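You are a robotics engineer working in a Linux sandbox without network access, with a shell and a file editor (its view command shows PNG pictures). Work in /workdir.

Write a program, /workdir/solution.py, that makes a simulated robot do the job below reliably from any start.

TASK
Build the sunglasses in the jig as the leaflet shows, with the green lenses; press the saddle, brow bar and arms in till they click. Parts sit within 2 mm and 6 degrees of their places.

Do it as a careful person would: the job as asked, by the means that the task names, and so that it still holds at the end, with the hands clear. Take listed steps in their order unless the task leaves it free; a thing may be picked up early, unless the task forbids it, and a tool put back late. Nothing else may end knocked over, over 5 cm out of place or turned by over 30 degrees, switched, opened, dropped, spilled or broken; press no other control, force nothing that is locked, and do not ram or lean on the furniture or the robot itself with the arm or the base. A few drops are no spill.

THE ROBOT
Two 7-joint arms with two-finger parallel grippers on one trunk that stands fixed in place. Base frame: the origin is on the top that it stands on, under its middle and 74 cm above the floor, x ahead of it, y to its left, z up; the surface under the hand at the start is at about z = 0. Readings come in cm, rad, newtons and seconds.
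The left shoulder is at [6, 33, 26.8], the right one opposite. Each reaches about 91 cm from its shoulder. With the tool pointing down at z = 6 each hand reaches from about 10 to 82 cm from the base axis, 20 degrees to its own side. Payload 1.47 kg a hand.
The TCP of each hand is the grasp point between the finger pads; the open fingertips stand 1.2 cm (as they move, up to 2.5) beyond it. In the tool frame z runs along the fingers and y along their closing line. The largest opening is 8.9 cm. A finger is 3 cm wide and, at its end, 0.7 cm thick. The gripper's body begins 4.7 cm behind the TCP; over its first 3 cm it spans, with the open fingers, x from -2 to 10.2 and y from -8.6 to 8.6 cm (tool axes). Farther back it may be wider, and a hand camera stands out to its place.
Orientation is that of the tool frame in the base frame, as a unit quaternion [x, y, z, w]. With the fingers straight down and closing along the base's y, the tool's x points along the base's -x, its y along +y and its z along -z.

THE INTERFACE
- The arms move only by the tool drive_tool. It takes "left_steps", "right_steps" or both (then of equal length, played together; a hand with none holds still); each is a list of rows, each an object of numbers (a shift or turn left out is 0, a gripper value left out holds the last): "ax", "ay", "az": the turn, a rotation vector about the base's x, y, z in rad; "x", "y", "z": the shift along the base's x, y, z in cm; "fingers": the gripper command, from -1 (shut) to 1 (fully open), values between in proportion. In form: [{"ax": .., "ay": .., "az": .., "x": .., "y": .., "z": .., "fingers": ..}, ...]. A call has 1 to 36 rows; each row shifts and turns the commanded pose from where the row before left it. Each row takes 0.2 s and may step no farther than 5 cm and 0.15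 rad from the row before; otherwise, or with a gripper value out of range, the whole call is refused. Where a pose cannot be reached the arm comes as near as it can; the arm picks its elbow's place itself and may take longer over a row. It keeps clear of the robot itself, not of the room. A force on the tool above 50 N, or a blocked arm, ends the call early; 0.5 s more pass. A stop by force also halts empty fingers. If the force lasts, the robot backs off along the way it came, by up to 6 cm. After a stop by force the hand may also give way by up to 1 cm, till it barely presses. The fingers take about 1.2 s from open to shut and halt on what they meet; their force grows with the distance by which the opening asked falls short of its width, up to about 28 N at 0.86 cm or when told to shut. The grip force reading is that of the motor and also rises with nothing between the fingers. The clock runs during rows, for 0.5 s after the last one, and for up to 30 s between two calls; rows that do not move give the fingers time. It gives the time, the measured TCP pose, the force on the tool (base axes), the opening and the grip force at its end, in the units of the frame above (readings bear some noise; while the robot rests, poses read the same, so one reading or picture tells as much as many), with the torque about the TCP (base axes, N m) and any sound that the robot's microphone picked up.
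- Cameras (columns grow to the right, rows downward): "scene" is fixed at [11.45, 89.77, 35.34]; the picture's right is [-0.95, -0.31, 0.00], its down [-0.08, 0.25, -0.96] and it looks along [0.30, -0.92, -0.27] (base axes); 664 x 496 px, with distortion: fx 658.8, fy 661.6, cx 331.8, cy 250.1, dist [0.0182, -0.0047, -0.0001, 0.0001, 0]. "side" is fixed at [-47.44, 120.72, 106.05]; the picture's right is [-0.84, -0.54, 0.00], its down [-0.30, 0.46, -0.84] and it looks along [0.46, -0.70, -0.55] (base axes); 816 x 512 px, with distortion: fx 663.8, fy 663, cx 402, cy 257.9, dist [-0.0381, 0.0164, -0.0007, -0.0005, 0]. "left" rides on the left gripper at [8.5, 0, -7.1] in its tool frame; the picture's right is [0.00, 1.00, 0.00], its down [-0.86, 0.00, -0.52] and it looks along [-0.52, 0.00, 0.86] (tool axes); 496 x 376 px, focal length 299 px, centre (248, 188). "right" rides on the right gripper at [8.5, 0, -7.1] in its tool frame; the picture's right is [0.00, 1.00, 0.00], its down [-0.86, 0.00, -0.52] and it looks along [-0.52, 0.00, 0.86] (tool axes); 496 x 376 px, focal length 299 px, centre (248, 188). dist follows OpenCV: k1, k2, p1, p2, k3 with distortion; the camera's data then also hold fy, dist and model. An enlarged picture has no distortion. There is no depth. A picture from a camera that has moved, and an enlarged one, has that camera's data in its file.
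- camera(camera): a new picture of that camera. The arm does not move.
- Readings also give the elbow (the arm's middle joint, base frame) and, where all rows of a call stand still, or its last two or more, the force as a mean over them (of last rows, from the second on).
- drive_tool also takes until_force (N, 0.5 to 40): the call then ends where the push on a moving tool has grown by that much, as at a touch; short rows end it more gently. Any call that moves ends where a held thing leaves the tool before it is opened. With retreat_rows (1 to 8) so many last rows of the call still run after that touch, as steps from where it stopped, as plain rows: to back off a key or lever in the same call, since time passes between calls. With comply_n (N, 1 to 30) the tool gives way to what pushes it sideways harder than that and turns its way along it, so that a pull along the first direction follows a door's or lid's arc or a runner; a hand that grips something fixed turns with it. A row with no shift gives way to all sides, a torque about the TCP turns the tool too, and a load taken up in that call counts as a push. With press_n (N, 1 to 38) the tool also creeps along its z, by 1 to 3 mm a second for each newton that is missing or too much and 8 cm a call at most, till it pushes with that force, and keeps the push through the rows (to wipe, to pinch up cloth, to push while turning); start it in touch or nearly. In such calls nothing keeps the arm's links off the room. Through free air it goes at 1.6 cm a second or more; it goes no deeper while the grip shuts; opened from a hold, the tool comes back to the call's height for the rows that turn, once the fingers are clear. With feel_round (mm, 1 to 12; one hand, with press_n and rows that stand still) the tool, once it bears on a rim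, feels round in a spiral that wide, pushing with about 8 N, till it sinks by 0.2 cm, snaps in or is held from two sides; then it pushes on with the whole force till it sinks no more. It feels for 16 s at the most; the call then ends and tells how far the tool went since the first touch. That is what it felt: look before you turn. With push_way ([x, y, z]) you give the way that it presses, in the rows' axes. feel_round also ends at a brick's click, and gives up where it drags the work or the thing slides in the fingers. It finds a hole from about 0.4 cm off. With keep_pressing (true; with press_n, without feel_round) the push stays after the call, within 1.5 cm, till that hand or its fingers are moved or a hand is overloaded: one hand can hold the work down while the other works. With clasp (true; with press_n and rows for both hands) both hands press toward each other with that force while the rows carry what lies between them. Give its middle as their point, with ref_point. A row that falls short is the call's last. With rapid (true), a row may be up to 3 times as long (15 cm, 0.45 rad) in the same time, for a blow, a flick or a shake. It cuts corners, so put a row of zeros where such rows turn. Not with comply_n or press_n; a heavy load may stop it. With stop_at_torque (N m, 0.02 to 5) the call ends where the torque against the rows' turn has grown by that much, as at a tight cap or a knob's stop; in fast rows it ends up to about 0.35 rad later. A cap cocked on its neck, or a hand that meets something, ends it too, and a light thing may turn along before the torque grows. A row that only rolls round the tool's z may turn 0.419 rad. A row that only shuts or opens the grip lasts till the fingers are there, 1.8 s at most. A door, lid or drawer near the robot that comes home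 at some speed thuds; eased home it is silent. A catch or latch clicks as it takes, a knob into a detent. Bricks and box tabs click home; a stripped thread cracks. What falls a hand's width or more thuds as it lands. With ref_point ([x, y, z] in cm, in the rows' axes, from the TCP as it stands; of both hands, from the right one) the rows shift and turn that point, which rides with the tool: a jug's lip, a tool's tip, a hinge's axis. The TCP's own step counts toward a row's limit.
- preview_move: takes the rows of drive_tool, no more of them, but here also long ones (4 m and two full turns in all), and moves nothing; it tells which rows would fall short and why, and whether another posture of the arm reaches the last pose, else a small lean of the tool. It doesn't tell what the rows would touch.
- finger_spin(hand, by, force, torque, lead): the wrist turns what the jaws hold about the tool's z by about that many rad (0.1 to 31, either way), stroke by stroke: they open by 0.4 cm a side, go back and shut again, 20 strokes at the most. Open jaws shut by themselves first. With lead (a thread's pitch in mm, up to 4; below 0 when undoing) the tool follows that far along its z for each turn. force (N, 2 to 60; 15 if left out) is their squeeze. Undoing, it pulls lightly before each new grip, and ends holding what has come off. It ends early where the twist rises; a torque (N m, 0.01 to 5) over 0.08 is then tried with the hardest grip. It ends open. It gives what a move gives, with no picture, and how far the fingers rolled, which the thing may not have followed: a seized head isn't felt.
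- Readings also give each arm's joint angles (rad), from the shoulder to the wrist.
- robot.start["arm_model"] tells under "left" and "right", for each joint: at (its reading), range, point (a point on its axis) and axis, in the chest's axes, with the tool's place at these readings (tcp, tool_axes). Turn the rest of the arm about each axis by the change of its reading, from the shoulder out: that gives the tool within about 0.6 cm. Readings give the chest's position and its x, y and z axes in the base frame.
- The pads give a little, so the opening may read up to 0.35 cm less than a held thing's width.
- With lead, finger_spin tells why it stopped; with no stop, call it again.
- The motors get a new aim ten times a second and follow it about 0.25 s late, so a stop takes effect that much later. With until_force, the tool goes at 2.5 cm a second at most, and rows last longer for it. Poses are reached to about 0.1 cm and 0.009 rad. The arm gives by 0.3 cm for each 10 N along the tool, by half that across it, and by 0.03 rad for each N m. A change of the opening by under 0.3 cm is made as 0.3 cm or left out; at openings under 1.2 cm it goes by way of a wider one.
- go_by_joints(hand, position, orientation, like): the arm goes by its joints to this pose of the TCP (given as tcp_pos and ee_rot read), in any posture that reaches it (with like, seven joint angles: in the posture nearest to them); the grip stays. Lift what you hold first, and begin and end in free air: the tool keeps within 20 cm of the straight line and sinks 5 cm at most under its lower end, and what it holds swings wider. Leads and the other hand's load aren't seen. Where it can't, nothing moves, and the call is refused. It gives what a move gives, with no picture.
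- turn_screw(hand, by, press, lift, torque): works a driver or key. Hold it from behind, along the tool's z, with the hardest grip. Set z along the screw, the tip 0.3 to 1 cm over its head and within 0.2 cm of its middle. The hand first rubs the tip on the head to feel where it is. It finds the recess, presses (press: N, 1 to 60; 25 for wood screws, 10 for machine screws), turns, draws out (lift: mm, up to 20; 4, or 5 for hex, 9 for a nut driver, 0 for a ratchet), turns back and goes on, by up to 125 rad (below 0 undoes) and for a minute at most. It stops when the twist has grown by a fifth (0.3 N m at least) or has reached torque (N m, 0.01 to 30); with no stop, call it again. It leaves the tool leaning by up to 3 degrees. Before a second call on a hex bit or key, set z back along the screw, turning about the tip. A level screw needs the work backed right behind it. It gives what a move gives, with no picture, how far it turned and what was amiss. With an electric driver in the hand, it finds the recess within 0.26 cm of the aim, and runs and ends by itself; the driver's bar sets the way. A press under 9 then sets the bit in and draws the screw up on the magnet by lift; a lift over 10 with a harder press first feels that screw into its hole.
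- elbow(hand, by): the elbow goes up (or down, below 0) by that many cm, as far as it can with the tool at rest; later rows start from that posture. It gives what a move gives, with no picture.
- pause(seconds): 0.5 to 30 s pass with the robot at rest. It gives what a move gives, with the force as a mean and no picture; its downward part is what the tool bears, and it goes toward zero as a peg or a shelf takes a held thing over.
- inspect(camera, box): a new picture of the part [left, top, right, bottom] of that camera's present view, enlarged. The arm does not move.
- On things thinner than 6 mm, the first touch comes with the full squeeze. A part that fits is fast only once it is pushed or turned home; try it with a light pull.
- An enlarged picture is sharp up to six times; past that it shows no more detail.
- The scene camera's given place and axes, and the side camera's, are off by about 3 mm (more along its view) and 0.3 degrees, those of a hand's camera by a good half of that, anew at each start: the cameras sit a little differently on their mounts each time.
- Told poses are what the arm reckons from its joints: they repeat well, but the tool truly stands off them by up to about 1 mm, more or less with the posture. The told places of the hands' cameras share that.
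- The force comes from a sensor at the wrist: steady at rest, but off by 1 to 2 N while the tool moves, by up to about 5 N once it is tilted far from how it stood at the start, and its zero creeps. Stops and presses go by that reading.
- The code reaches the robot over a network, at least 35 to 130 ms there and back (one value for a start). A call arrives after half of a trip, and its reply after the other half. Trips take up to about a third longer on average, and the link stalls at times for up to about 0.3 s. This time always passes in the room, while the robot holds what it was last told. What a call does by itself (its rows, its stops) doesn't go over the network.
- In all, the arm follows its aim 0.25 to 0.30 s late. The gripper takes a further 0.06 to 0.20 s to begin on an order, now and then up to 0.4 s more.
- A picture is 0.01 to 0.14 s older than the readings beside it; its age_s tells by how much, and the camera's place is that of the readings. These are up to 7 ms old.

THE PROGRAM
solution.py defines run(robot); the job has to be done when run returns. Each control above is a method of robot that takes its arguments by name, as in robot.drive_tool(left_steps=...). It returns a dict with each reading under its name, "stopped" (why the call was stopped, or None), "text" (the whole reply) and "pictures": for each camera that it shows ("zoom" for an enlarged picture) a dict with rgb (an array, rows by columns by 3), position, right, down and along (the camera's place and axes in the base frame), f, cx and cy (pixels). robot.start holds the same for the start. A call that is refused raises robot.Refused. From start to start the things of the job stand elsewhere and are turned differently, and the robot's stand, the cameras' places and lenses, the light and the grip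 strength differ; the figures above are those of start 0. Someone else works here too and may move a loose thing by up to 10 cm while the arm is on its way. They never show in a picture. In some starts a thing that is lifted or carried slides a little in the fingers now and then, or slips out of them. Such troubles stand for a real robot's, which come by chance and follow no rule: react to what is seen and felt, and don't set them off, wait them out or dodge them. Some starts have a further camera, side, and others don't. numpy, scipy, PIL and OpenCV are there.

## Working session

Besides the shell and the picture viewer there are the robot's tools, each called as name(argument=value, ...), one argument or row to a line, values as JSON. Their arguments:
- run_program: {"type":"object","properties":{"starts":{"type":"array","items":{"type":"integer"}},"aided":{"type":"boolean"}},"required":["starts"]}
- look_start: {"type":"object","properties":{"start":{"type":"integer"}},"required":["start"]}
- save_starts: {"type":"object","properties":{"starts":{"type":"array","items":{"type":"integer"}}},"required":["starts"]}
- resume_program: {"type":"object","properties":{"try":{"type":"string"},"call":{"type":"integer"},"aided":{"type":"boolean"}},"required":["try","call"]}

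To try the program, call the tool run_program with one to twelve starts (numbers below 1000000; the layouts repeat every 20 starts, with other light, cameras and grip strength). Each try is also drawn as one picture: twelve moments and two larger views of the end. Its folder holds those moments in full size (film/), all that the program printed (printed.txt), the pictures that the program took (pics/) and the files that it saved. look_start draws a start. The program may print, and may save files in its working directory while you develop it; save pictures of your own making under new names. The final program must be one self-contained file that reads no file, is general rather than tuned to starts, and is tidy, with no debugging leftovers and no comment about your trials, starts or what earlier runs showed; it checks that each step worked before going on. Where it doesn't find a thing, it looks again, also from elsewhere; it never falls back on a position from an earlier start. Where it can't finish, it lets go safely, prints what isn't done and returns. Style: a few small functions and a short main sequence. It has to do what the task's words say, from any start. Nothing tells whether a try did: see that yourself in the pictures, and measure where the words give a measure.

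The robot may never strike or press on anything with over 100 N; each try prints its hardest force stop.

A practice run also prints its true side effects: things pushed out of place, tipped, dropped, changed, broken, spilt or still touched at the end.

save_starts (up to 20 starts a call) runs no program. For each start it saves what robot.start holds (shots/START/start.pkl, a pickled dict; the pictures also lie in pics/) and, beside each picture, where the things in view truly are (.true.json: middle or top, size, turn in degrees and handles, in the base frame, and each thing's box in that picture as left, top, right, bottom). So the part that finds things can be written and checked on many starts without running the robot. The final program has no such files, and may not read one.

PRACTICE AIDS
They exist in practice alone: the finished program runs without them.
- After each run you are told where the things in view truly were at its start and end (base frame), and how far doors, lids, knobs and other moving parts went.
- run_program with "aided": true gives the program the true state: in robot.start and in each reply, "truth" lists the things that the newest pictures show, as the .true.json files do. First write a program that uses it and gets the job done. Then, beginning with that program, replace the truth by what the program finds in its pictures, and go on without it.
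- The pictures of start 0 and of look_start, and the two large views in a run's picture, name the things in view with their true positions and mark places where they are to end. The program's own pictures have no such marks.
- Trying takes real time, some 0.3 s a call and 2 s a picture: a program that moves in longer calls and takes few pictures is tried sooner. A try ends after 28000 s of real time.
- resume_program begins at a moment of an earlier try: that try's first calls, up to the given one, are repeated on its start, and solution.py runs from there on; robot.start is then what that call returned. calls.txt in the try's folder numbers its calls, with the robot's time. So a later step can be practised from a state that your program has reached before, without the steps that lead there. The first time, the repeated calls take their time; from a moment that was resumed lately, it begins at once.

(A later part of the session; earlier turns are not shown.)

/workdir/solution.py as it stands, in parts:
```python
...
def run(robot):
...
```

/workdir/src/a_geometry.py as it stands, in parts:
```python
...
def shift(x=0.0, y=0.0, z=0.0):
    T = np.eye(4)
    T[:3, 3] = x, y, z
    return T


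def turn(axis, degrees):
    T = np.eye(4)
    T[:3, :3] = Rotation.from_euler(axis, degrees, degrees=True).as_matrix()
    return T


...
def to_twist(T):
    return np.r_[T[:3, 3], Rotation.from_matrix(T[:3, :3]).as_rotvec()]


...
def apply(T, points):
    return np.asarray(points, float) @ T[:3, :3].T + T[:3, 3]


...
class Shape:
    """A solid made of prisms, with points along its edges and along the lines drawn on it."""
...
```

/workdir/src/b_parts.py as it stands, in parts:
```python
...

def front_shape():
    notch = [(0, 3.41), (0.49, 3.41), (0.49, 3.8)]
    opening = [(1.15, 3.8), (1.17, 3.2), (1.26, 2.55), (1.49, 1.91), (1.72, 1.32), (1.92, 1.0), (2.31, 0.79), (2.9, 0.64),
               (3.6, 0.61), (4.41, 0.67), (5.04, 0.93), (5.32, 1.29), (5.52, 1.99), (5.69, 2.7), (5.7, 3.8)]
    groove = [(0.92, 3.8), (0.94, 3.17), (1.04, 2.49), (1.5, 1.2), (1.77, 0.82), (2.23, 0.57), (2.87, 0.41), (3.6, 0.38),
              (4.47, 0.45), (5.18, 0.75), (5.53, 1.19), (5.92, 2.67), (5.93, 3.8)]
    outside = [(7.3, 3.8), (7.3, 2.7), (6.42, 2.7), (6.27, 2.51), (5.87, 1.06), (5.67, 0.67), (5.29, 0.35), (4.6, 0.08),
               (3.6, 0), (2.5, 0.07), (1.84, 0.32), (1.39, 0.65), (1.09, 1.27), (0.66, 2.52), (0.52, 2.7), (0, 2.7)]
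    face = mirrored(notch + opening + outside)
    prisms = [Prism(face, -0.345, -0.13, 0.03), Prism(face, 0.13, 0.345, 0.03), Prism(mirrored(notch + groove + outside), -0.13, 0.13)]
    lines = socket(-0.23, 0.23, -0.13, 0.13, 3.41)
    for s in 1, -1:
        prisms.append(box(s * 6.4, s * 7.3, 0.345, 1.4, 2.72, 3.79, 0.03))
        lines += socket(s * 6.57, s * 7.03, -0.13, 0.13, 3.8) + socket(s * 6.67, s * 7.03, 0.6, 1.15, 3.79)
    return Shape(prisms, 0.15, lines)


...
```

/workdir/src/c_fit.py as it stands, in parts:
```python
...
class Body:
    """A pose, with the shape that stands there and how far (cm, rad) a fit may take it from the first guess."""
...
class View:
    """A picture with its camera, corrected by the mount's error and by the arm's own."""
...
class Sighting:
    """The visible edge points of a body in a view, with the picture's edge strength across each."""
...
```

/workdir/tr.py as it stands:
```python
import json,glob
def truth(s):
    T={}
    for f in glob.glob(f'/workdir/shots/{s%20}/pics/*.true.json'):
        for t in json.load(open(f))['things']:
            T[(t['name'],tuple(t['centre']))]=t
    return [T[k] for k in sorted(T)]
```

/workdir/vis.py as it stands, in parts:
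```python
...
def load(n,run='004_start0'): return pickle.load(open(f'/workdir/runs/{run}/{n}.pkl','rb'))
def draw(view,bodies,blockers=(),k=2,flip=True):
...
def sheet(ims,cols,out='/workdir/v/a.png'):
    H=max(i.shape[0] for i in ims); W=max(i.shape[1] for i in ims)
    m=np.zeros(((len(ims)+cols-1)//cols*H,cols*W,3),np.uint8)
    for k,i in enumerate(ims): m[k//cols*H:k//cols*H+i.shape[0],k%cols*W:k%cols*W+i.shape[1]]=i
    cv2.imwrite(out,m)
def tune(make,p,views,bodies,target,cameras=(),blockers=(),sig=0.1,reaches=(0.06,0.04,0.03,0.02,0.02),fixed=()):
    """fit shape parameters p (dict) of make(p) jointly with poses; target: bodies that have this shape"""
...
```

View /workdir/v/a.png

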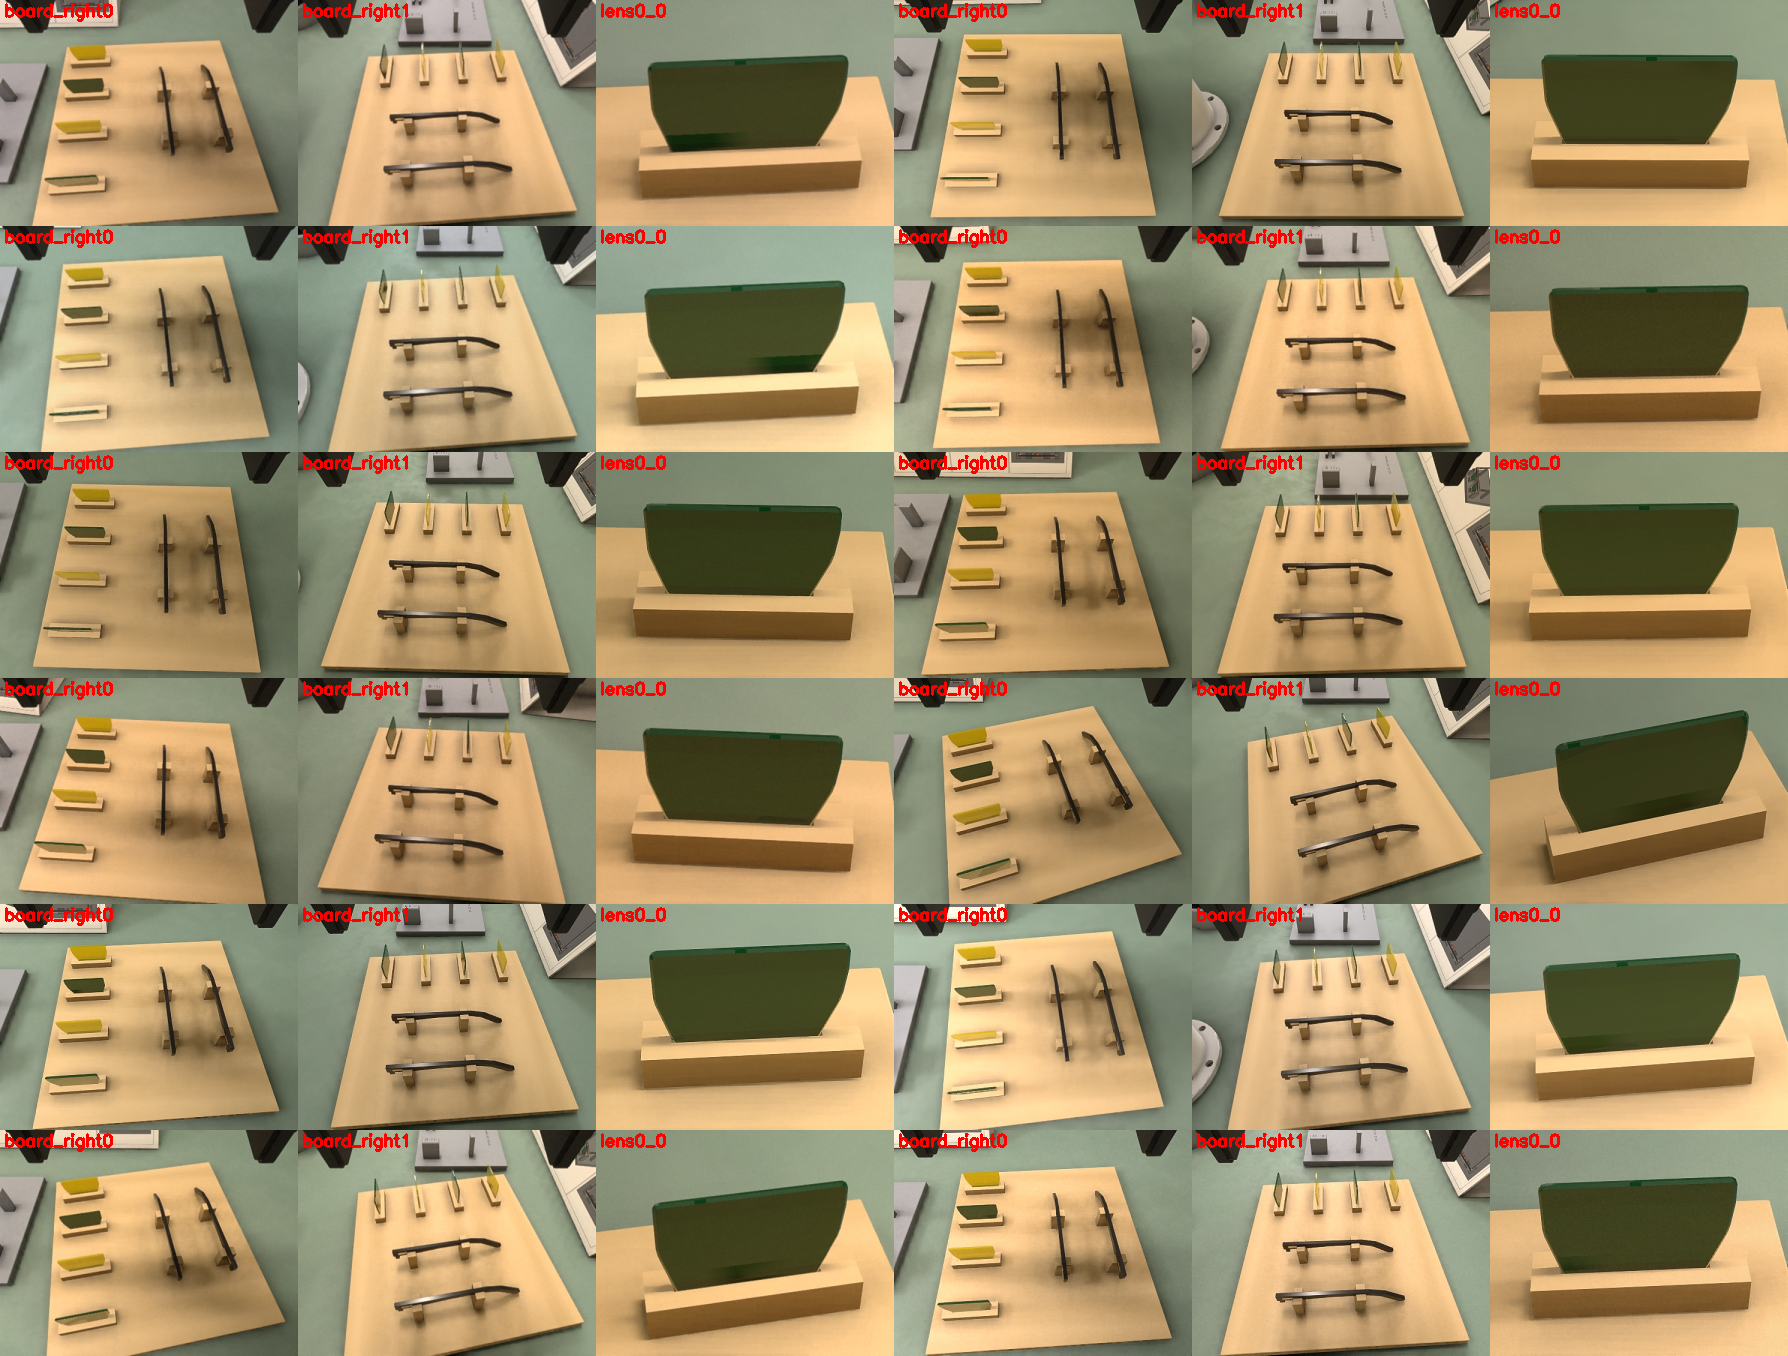

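```bash
cd /workdir; cat > ds.py <<'E'
from vis import *
from tr import truth
import os
RUNS=[f'020_start{s}' for s in (42,44,45,47,48,50,51,52,55,56,57,59)]+[f'019_start{s}' for s in (21,23,26)]
def pose(t): return shift(*t['centre'][:2])@turn('z',t['yaw'])
class D:
    def __init__(s,run):
        s.run=run; s.n=int(run.split('start')[1]); s.T={t['name']:t for t in truth(s.n)}; s.all=truth(s.n)
        f=f'/workdir/v/cal_{run}.pkl'
        s.m={k:Body(None,np.eye(4),[.2]*3+[.003]*3) for k in ('left','right')}
        s.jig=Body(JIG,pose(s.T['frame jig']),[.3,.3,.01,.0005,.0005,.02])
        if os.path.exists(f): s.m['left'].T,s.m['right'].T,s.jig.T=pickle.load(open(f,'rb'))
        else:
            V=[v for k in s.m for v in s.views('jig_'+k,k)]
            fit(V,[s.jig],cameras=list(s.m.values()),reaches=(.3,.15,.08,.04,.03))
            pickle.dump((s.m['left'].T,s.m['right'].T,s.jig.T),open(f,'wb'))
    def views(s,name,side): return [View(pickle.load(open(f,'rb')),s.m[side]) for f in sorted(glob.glob(f'/workdir/runs/{s.run}/{name}*.pkl'))]
def tw(T):
    v=to_twist(T); return np.r_[v[:3],np.degrees(v[3:])]
if __name__=='__main__':
    for r in RUNS:
        d=D(r); print(r,tw(d.jig.T),tw(d.m['left'].T),tw(d.m['right'].T))
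E
time python ds.py; python -c "
from tr import *
for t in truth(5): print(t)"
```

```text
020_start42 [ 30.918   0.481  -0.001  -0.001  -0.006 -89.964] [-0.158 -0.034 -0.086  0.236  0.064 -0.044] [ 0.036  0.224  0.059  0.093 -0.034  0.008]
020_start44 [ 30.939  -4.44   -0.001   0.016  -0.006 -90.081] [-0.156 -0.087  0.042  0.136  0.018 -0.024] [ 0.073  0.141 -0.331  0.12  -0.049  0.001]
020_start45 [ 30.894   5.507   0.      0.005   0.007 -89.842] [-0.204  0.03  -0.485  0.14  -0.108  0.053] [ 0.027  0.206  0.187  0.013  0.041 -0.079]
020_start47 [ 30.937  -4.415  -0.001   0.017  -0.004 -89.882] [ 0.085 -0.052 -0.393  0.042  0.057  0.086] [ 0.163  0.417  0.065  0.24   0.113 -0.014]
020_start48 [ 35.813   0.56   -0.001   0.02    0.005 -89.79 ] [-0.021 -0.071 -0.38   0.171 -0.102  0.082] [ 0.033  0.014 -0.004  0.108 -0.08  -0.085]
020_start50 [ 35.883   0.539  -0.002   0.006   0.002 -89.971] [-0.087 -0.106 -0.108  0.19   0.066 -0.116] [ 0.068  0.052  0.086  0.13  -0.128  0.053]
020_start51 [ 35.881   0.497   0.     -0.002  -0.008 -90.181] [-0.065 -0.022 -0.458  0.065  0.036  0.041] [-0.086  0.168  0.069  0.174  0.038 -0.055]
020_start52 [ 35.924   0.513   0.003   0.013  -0.007 -89.87 ] [-0.005 -0.036 -0.215  0.229  0.019  0.207] [ 0.155 -0.05   0.137  0.314  0.178 -0.103]
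020_start55 [ 35.849   5.551  -0.004   0.009   0.008 -90.001] [ 0.125 -0.033 -0.409  0.149  0.046  0.09 ] [ 0.092 -0.09   0.11   0.255  0.184  0.003]
020_start56 [ 25.874   0.553   0.001   0.011   0.007 -89.93 ] [-0.091  0.07  -0.067  0.248 -0.057 -0.123] [-0.001  0.113 -0.136  0.103 -0.046  0.043]
020_start57 [ 35.915   0.459   0.002   0.005  -0.01  -90.149] [-0.055  0.098 -0.103  0.024  0.197  0.016] [ 0.147  0.274  0.019  0.208 -0.064  0.025]
020_start59 [ 35.944   0.507   0.002   0.019  -0.015 -89.903] [-0.146 -0.012 -0.006  0.116  0.131 -0.165] [-0.028  0.002  0.027  0.14  -0.026  0.325]
019_start21 [ 35.887   0.528  -0.002   0.014  -0.002 -89.866] [ 0.013  0.112  0.144  0.233  0.062 -0.063] [ 0.102  0.094 -0.188  0.23  -0.277 -0.086]
019_start23 [ 35.883  10.58   -0.002   0.011   0.005 -89.958] [ 0.067 -0.003 -0.433  0.074  0.075 -0.21 ] [ 0.012  0.215 -0.014  0.074 -0.137  0.155]
019_start26 [ 35.833  10.491   0.      0.001   0.007 -89.935] [ 0.074  0.256 -0.115  0.128 -0.025  0.002] [ 0.028  0.093 -0.371  0.087  0.021 -0.027]
{'name': 'brow bar', 'centre': [31.3, 33.9, 2.9], 'size': [14.6, 0.7, 1.9], 'yaw': -97.0, 'tilt': 0, 'foot_top_z': [1.9, 3.8], 'box': [263, 4, 416, 34]}
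{'name': 'frame front', 'centre': [23.9, 34.7, 3.1], 'size': [14.6, 1.8, 3.8], 'yaw': -97.0, 'tilt': 0, 'foot_top_z': [1.2, 5.0]}
{'name': 'frame jig', 'centre': [30.9, 5.5, 2.9], 'size': [20.0, 17.0, 5.8], 'yaw': -90.0, 'tilt': 0, 'foot_top_z': [0.0, 5.8], 'box': [0, 0, 166, 99]}
{'name': 'green lens', 'centre': [19.0, -17.0, 3.4], 'size': [5.0, 0.2, 3.8], 'yaw': -86.0, 'tilt': 1, 'foot_top_z': [1.5, 5.3]}
{'name': 'green lens', 'centre': [30.5, -16.2, 3.4], 'size': [5.0, 0.2, 3.8], 'yaw': -86.0, 'tilt': 1, 'foot_top_z': [1.5, 5.3]}
{'name': 'left sunglasses parts board', 'centre': [30.8, 33.9, 2.1], 'size': [25.0, 25.0, 4.1], 'yaw': -97.0, 'tilt': 0, 'foot_top_z': [0.0, 4.1], 'box': [205, 0, 466, 142]}
{'name': 'nose saddle', 'centre': [39.0, 37.9, 1.5], 'size': [2.6, 1.2, 2.7], 'yaw': 59.0, 'tilt': 72, 'foot_top_z': [0.5, 2.5], 'box': [349, 80, 378, 109]}
{'name': 'right sunglasses parts board', 'centre': [28.3, -24.6, 2.1], 'size': [25.0, 25.0, 4.2], 'yaw': -86.0, 'tilt': 0, 'foot_top_z': [0.0, 4.2]}
{'name': 'sunglasses leaflet', 'centre': [57.7, 8.3, 13.3], 'size': [42.0, 19.3, 26.5], 'yaw': -90.0, 'tilt': 0, 'foot_top_z': [0.0, 26.5], 'box': [0, 164, 292, 376]}
{'name': 'temple arm', 'centre': [28.3, -26.6, 3.2], 'size': [0.4, 13.6, 2.8], 'yaw': -86.0, 'tilt': 0, 'foot_top_z': [1.8, 4.6]}
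{'name': 'temple arm', 'centre': [28.7, -32.7, 3.2], 'size': [0.4, 13.6, 2.8], 'yaw': -86.0, 'tilt': 0, 'foot_top_z': [1.8, 4.6]}
{'name': 'yellow lens', 'centre': [24.7, -16.6, 3.4], 'size': [5.0, 0.2, 3.8], 'yaw': -86.0, 'tilt': 1, 'foot_top_z': [1.5, 5.3]}
{'name': 'yellow lens', 'centre': [36.3, -15.8, 3.4], 'size': [5.0, 0.2, 3.8], 'yaw': -86.0, 'tilt': 1, 'foot_top_z': [1.5, 5.3]}
real	0m2.943s
user	0m2.907s
sys	0m0.150s
```

```bash
cd /workdir; cat > t_board.py <<'E'
from ds import *
import meas
for name,b in (('frame front','left'),('brow bar','left'),('green lens','right'),('yellow lens','right'),('temple arm','right')):
    P=[]
    for s in range(20):
        A=truth(s); B=pose([t for t in A if t['name']==b+' sunglasses parts board'][0])
        for t in A:
            if t['name']==name: P.append(np.r_[apply(inv(B),t['centre']),t['yaw']-tw(B)[5]])
    P=np.array(P); P=P[np.argsort(P[:,0] if 'arm' in name else P[:,1])]; n=len(P)
    print(name,np.median(P[:n//2],0),np.median(P[n//2:],0),np.median(P,0))
PL=Shape([box(-12.5,12.5,-12.5,12.5,0,1.2)],.5)
d=D('020_start56'); ims=[]
for k in 'left','right':
    V=d.views('board_'+k,k); B=Body(PL,pose(d.T[k+' sunglasses parts board']),[.5,.5,.01,.001,.001,.03]); fit(V,[B],reaches=(.3,.15,.08,.04)); print(tw(B.T),d.T[k+' sunglasses parts board'])
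    ims+=[draw(v,[B],k=1.7) for v in V]
sheet(ims,2)
E
python t_board.py
```

```text
frame front [-0.003 -6.955  3.1    0.   ] [ 3.192 -4.622  3.1   17.   ] [ 0.027 -5.809  3.1    0.   ]
brow bar [-0.007  0.498  2.9    0.   ] [ 0.018  0.51   2.9   -0.   ] [0.01 0.5  2.9  0.  ]
green lens [-8.161 -8.845  3.4    0.   ] [-8.166  2.755  3.4    0.   ] [-8.164 -3.05   3.4    0.   ]
yellow lens [-8.17  -3.033  3.4    0.   ] [-8.197  8.556  3.4    0.   ] [-8.187  2.751  3.4    0.   ]
temple arm [ 2.    -0.135  3.2    0.   ] [ 8.202 -0.122  3.2    0.   ] [ 5.102 -0.132  3.2    0.   ]
[ 27.684  28.849  -0.007   0.004   0.027 -89.023] {'name': 'left sunglasses parts board', 'centre': [27.7, 28.8, 2.1], 'size': [25.0, 25.0, 4.1], 'yaw': -89.0, 'tilt': 0, 'foot_top_z': [0.0, 4.1], 'box': [174, 0, 426, 98]}
[ 27.079 -26.571  -0.004  -0.001   0.004 -84.131] {'name': 'right sunglasses parts board', 'centre': [27.1, -26.6, 2.1], 'size': [25.0, 25.0, 4.2], 'yaw': -84.0, 'tilt': 0, 'foot_top_z': [0.0, 4.2]}
```

View /workdir/v/a.png

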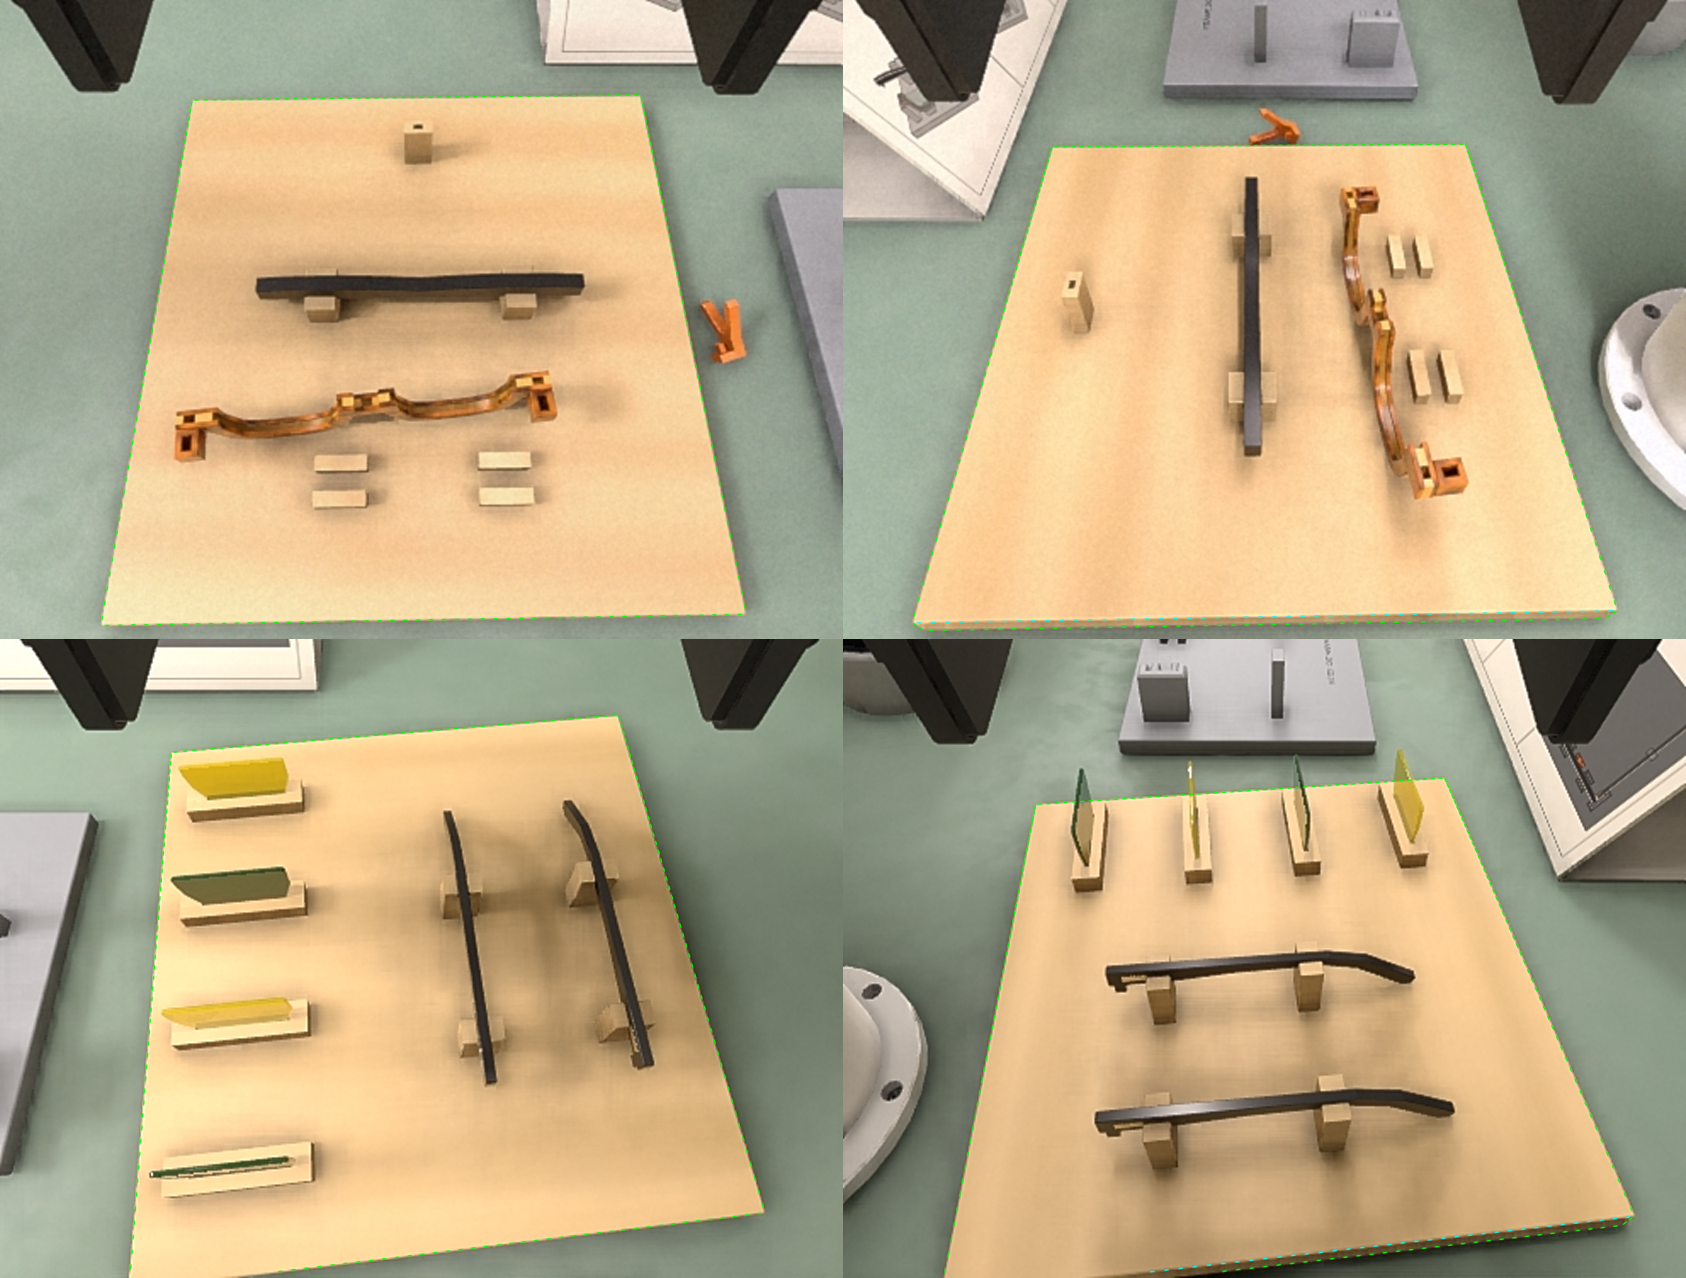

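```bash
cd /workdir; cat > t_board.py <<'E'
from ds import *
def left(p):
    P=[box(-12.5,12.5,-12.5,12.5,0,1.2),box(-p['px'],p['px'],p['py0'],p['py1'],1.2,p['pz'])]
    for s in 1,-1:
        for t in 1,-1: P+=[box(s*p['fx0'],s*p['fx1'],p['fy']+t*p['fy0'],p['fy']+t*p['fy1'],1.2,p['fz'])]
        P+=[box(s*p['bx0'],s*p['bx1'],p['by']-p['bw'],p['by']+p['bw'],1.2,p['bz'])]
    return Shape(P,.25)
def right(p):
    P=[box(-12.5,12.5,-12.5,12.5,0,1.2)]
    for k in range(4): P+=[box(p['lx']-p['lw'],p['lx']+p['lw'],p['ly']+k*5.8-p['ld'],p['ly']+k*5.8+p['ld'],1.2,p['lz'])]
    for x in 2,8.2: P+=[box(x-p['aw'],x+p['aw'],p['a0'],p['a1'],1.2,p['az']),box(x-p['aw'],x+p['aw'],p['b0'],p['b1'],1.2,p['bz'])]
    return Shape(P,.25)
pl=dict(px=.65,py0=8.6,py1=9.4,pz=4.1,fx0=2.4,fx1=4.5,fy=-7.5,fy0=.4,fy1=1,fz=2.1,bx0=3.8,bx1=5.2,by=.5,bw=1.1,bz=3.0)
pr=dict(lx=-8.17,lw=2.6,ly=-8.85,ld=.6,lz=2.2,aw=.9,a0=-5.45,a1=-4.45,az=4,b0=1.35,b1=2.35,bz=4.2)
ims=[]
for k,make,p in ('left',left,pl),('right',right,pr):
    V=[];Bs=[]
    for r in RUNS[7:12]:
        d=D(r); B=Body(make(p),pose(d.T[k+' sunglasses parts board']),[.5,.5,.01,.001,.001,.03]); v=d.views('board_'+k,k); fit(v,[B],reaches=(.3,.15,.08,.04))
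        for w in v: w.only=[B]
        V+=v; Bs.append(B)
    import vis
    S0=vis.Sighting
    vis.Sighting=lambda v,b,sc,r:S0(v,b,[b],r)
    tune(make,p,V,Bs,Bs,sig=.3,reaches=(.15,.1,.06,.04,.03))
    ims+=[draw(v,v.only,k=1.7) for v in V[4:6]]
sheet(ims,2)
E
time python t_board.py
```

```text
px=0.717 py0=8.689 py1=9.315? pz=4.282? fx0=2.378 fx1=4.455 fy=-7.553 fy0=0.379 fy1=0.999 fz=2.114 bx0=3.770 bx1=5.215 by=0.449 bw=0.927 bz=2.884?Traceback (most recent call last):
  File "/workdir/t_board.py", line 25, in <module>
    tune(make,p,V,Bs,Bs,sig=.3,reaches=(.15,.1,.06,.04,.03))
    ~~~~^^^^^^^^^^^^^^^^^^^^^^^^^^^^^^^^^^^^^^^^^^^^^^^^^^^^
  File "/workdir/vis.py", line 27, in tune
    S=[s for s in (Sighting(v,b,(*bodies,*blockers),reach) for v in views for b in getattr(v,'only',bodies)) if len(s.points)]
                  ^^^^^^^^^^^^^^^^^^^^^^^^^^^^^^^^^^^^^^^^^^^^^^^^^^^^^^^^^^^^^^^^^^^^^^^^^^^^^^^^^^^^^^^^^^
  File "/workdir/vis.py", line 27, in <genexpr>
    S=[s for s in (Sighting(v,b,(*bodies,*blockers),reach) for v in views for b in getattr(v,'only',bodies)) if len(s.points)]
                   ~~~~~~~~^^^^^^^^^^^^^^^^^^^^^^^^^^^^^^^
  File "/workdir/t_board.py", line 24, in <lambda>
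    vis.Sighting=lambda v,b,sc,r:S0(v,b,[b],r)
                                 ~~^^^^^^^^^^^
  File "/workdir/t_board.py", line 24, in <lambda>
    vis.Sighting=lambda v,b,sc,r:S0(v,b,[b],r)
                                 ~~^^^^^^^^^^^
  File "/workdir/t_board.py", line 24, in <lambda>
    vis.Sighting=lambda v,b,sc,r:S0(v,b,[b],r)
                                 ~~^^^^^^^^^^^
  [Previous line repeated 994 more times]
RecursionError: maximum recursion depth exceeded

real	0m4.667s
user	0m5.479s
sys	0m0.048s
```

View /workdir/v/a.png

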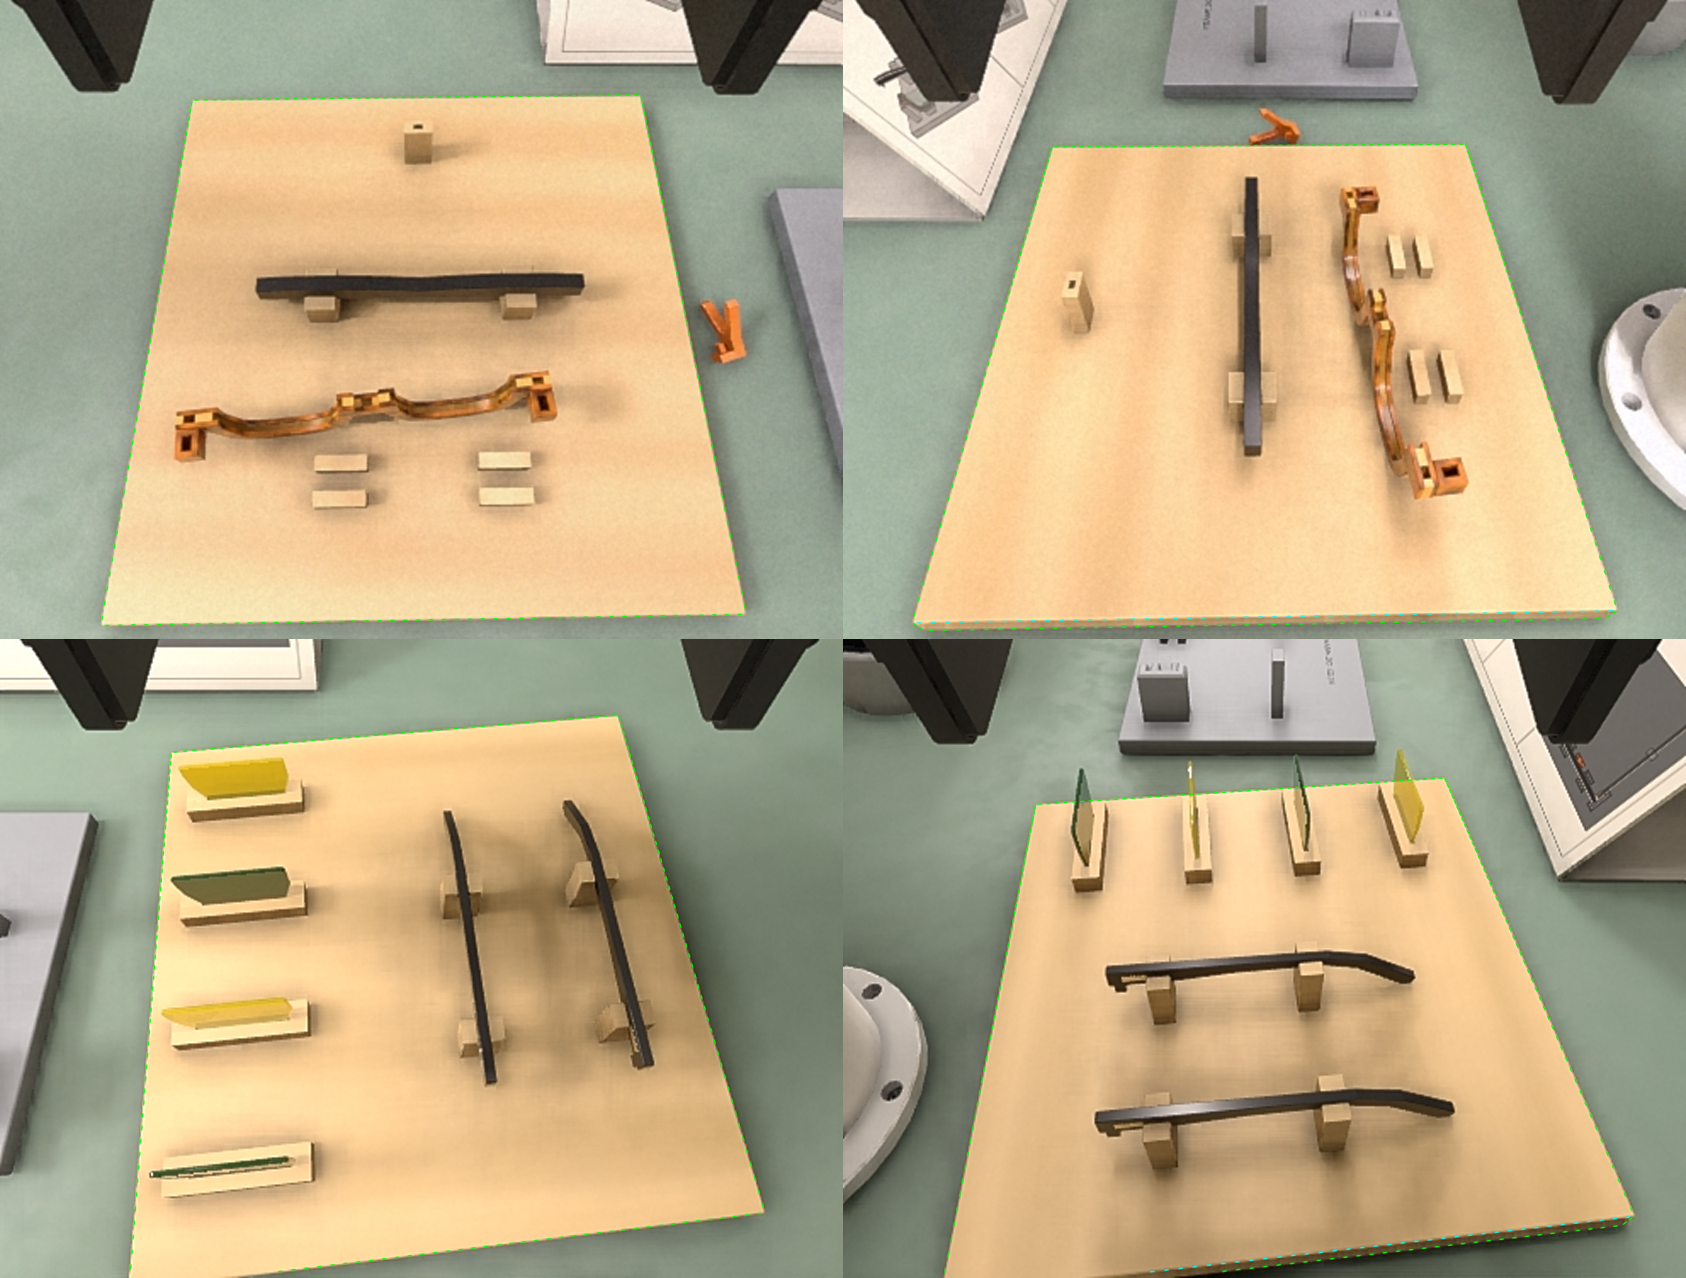

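```bash
cd /workdir; python - <<'E'
s=open('t_board.py').read()
s=s.replace("    import vis\n    S0=vis.Sighting\n    vis.Sighting=lambda v,b,sc,r:S0(v,b,[b],r)\n","")
open('t_board.py','w').write(s)
s=open('vis.py').read()
s=s.replace("Sighting(v,b,(*bodies,*blockers),reach) for v in views for b in getattr(v,'only',bodies)","Sighting(v,b,(*getattr(v,'only',bodies),*blockers),reach) for v in views for b in getattr(v,'only',bodies)")
open('vis.py','w').write(s)
E
time python t_board.py
```

```text
px=0.717 py0=8.689 py1=9.315? pz=4.282? fx0=2.378 fx1=4.455 fy=-7.553 fy0=0.379 fy1=0.999 fz=2.114 bx0=3.770 bx1=5.215 by=0.449 bw=0.927 bz=2.884?
lx=-8.222 lw=2.900 ly=-8.847 ld=0.705 lz=2.320 aw=0.849 a0=-5.363 a1=-4.389 az=4.141? b0=1.182 b1=2.148 bz=4.226?
real	0m7.606s
user	0m9.073s
sys	0m0.080s
```

View /workdir/v/a.png

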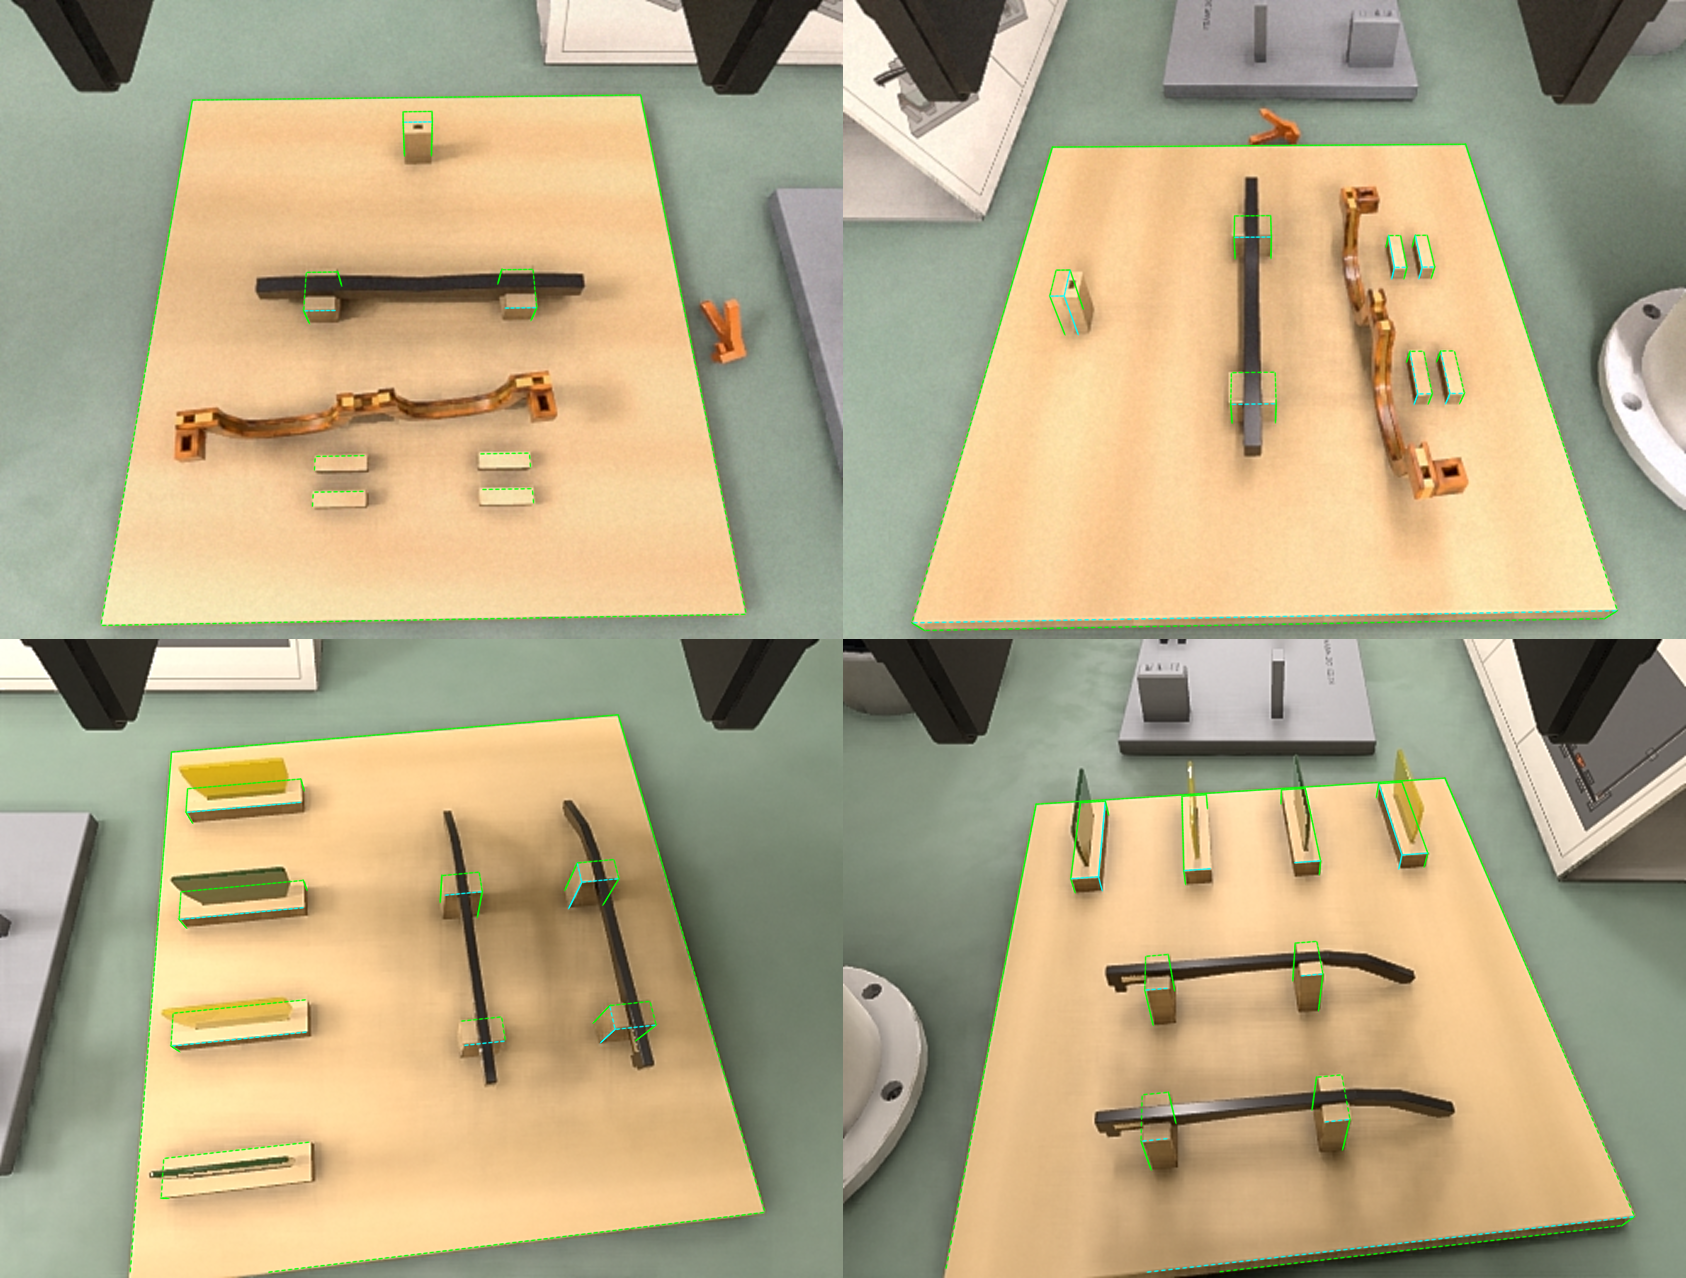

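```bash
cd /workdir; cat >> src/b_parts.py <<'E'
E
python - <<'E'
s=open('/workdir/src/b_parts.py').read()
s=s.replace('''def front_shape():''','''def board_shape(holders):
    return Shape([box(-12.5, 12.5, -12.5, 12.5, 0, 1.2)] + [box(*sides, 1.2, top) for *sides, top in holders], 0.3)


def front_shape():''')
s+='''LEFT_BOARD = board_shape([(-0.7, 0.7, 8.1, 8.8, 4.1)] + [(s * 3.8, s * 5.2, -0.5, 1.4, 3.0) for s in (1, -1)]
                         + [(s * 2.4, s * 4.45, y, y + 0.6, 2.1) for s in (1, -1) for y in (-8.55, -7.15)])
RIGHT_BOARD = board_shape([(-11.1, -5.3, y - 0.7, y + 0.7, 2.3) for y in (-8.85, -3.05, 2.75, 8.55)]
                          + [(x - 0.85, x + 0.85, y, y + 1, top) for x in (2, 8.2) for y, top in ((-5.4, 4.1), (1.2, 4.2))])
'''
open('/workdir/src/b_parts.py','w').write(s)
E
cat > t_col.py <<'E'
from ds import *
# scatter of log chroma for all pixels
def feat(rgb):
    a=np.log(cv2.GaussianBlur(rgb.astype('f4'),(0,0),1)+6); return a[...,0]-a[...,1],a[...,1]-a[...,2],a[...,1]
ims=[]
for names in (['survey'],['board_left','front'],['saddle'],['board_right','lens']):
    H=np.zeros((500,500)); H2=H.copy()
    for r in RUNS:
        for n in names:
            for f in glob.glob(f'runs/{r}/{n}*.png'):
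                u,v,L=feat(cv2.imread(f)[...,::-1])
                H+=np.histogram2d(v.ravel(),u.ravel(),500,[[-.5,2],[-1,1.5]])[0]
                H2+=np.histogram2d(L.ravel(),(u+v).ravel(),500,[[2,6],[-1,3]])[0]
    for h,xs,ys in (H,np.arange(-1,1.5,.25),np.arange(-.5,2,.25)),(H2,np.arange(-1,3,.4),np.arange(2,6,.4)):
        im=cv2.applyColorMap((np.log1p(h)/np.log1p(h.max())*255).astype('u1'),cv2.COLORMAP_TURBO)
        for k in range(10):
            im[k*50,::3]=255; im[::3,k*50]=255; cv2.putText(im,f'{xs[k]:.2f}',(k*50+2,495),0,.35,(255,255,255)); cv2.putText(im,f'{ys[k]:.2f}',(2,k*50+11),0,.35,(255,255,255))
        cv2.putText(im,names[0],(300,20),0,.6,(255,255,255)); ims.append(im)
sheet(ims[::2]+ims[1::2],4)
E
python t_col.py
```

```text
(no output)
```

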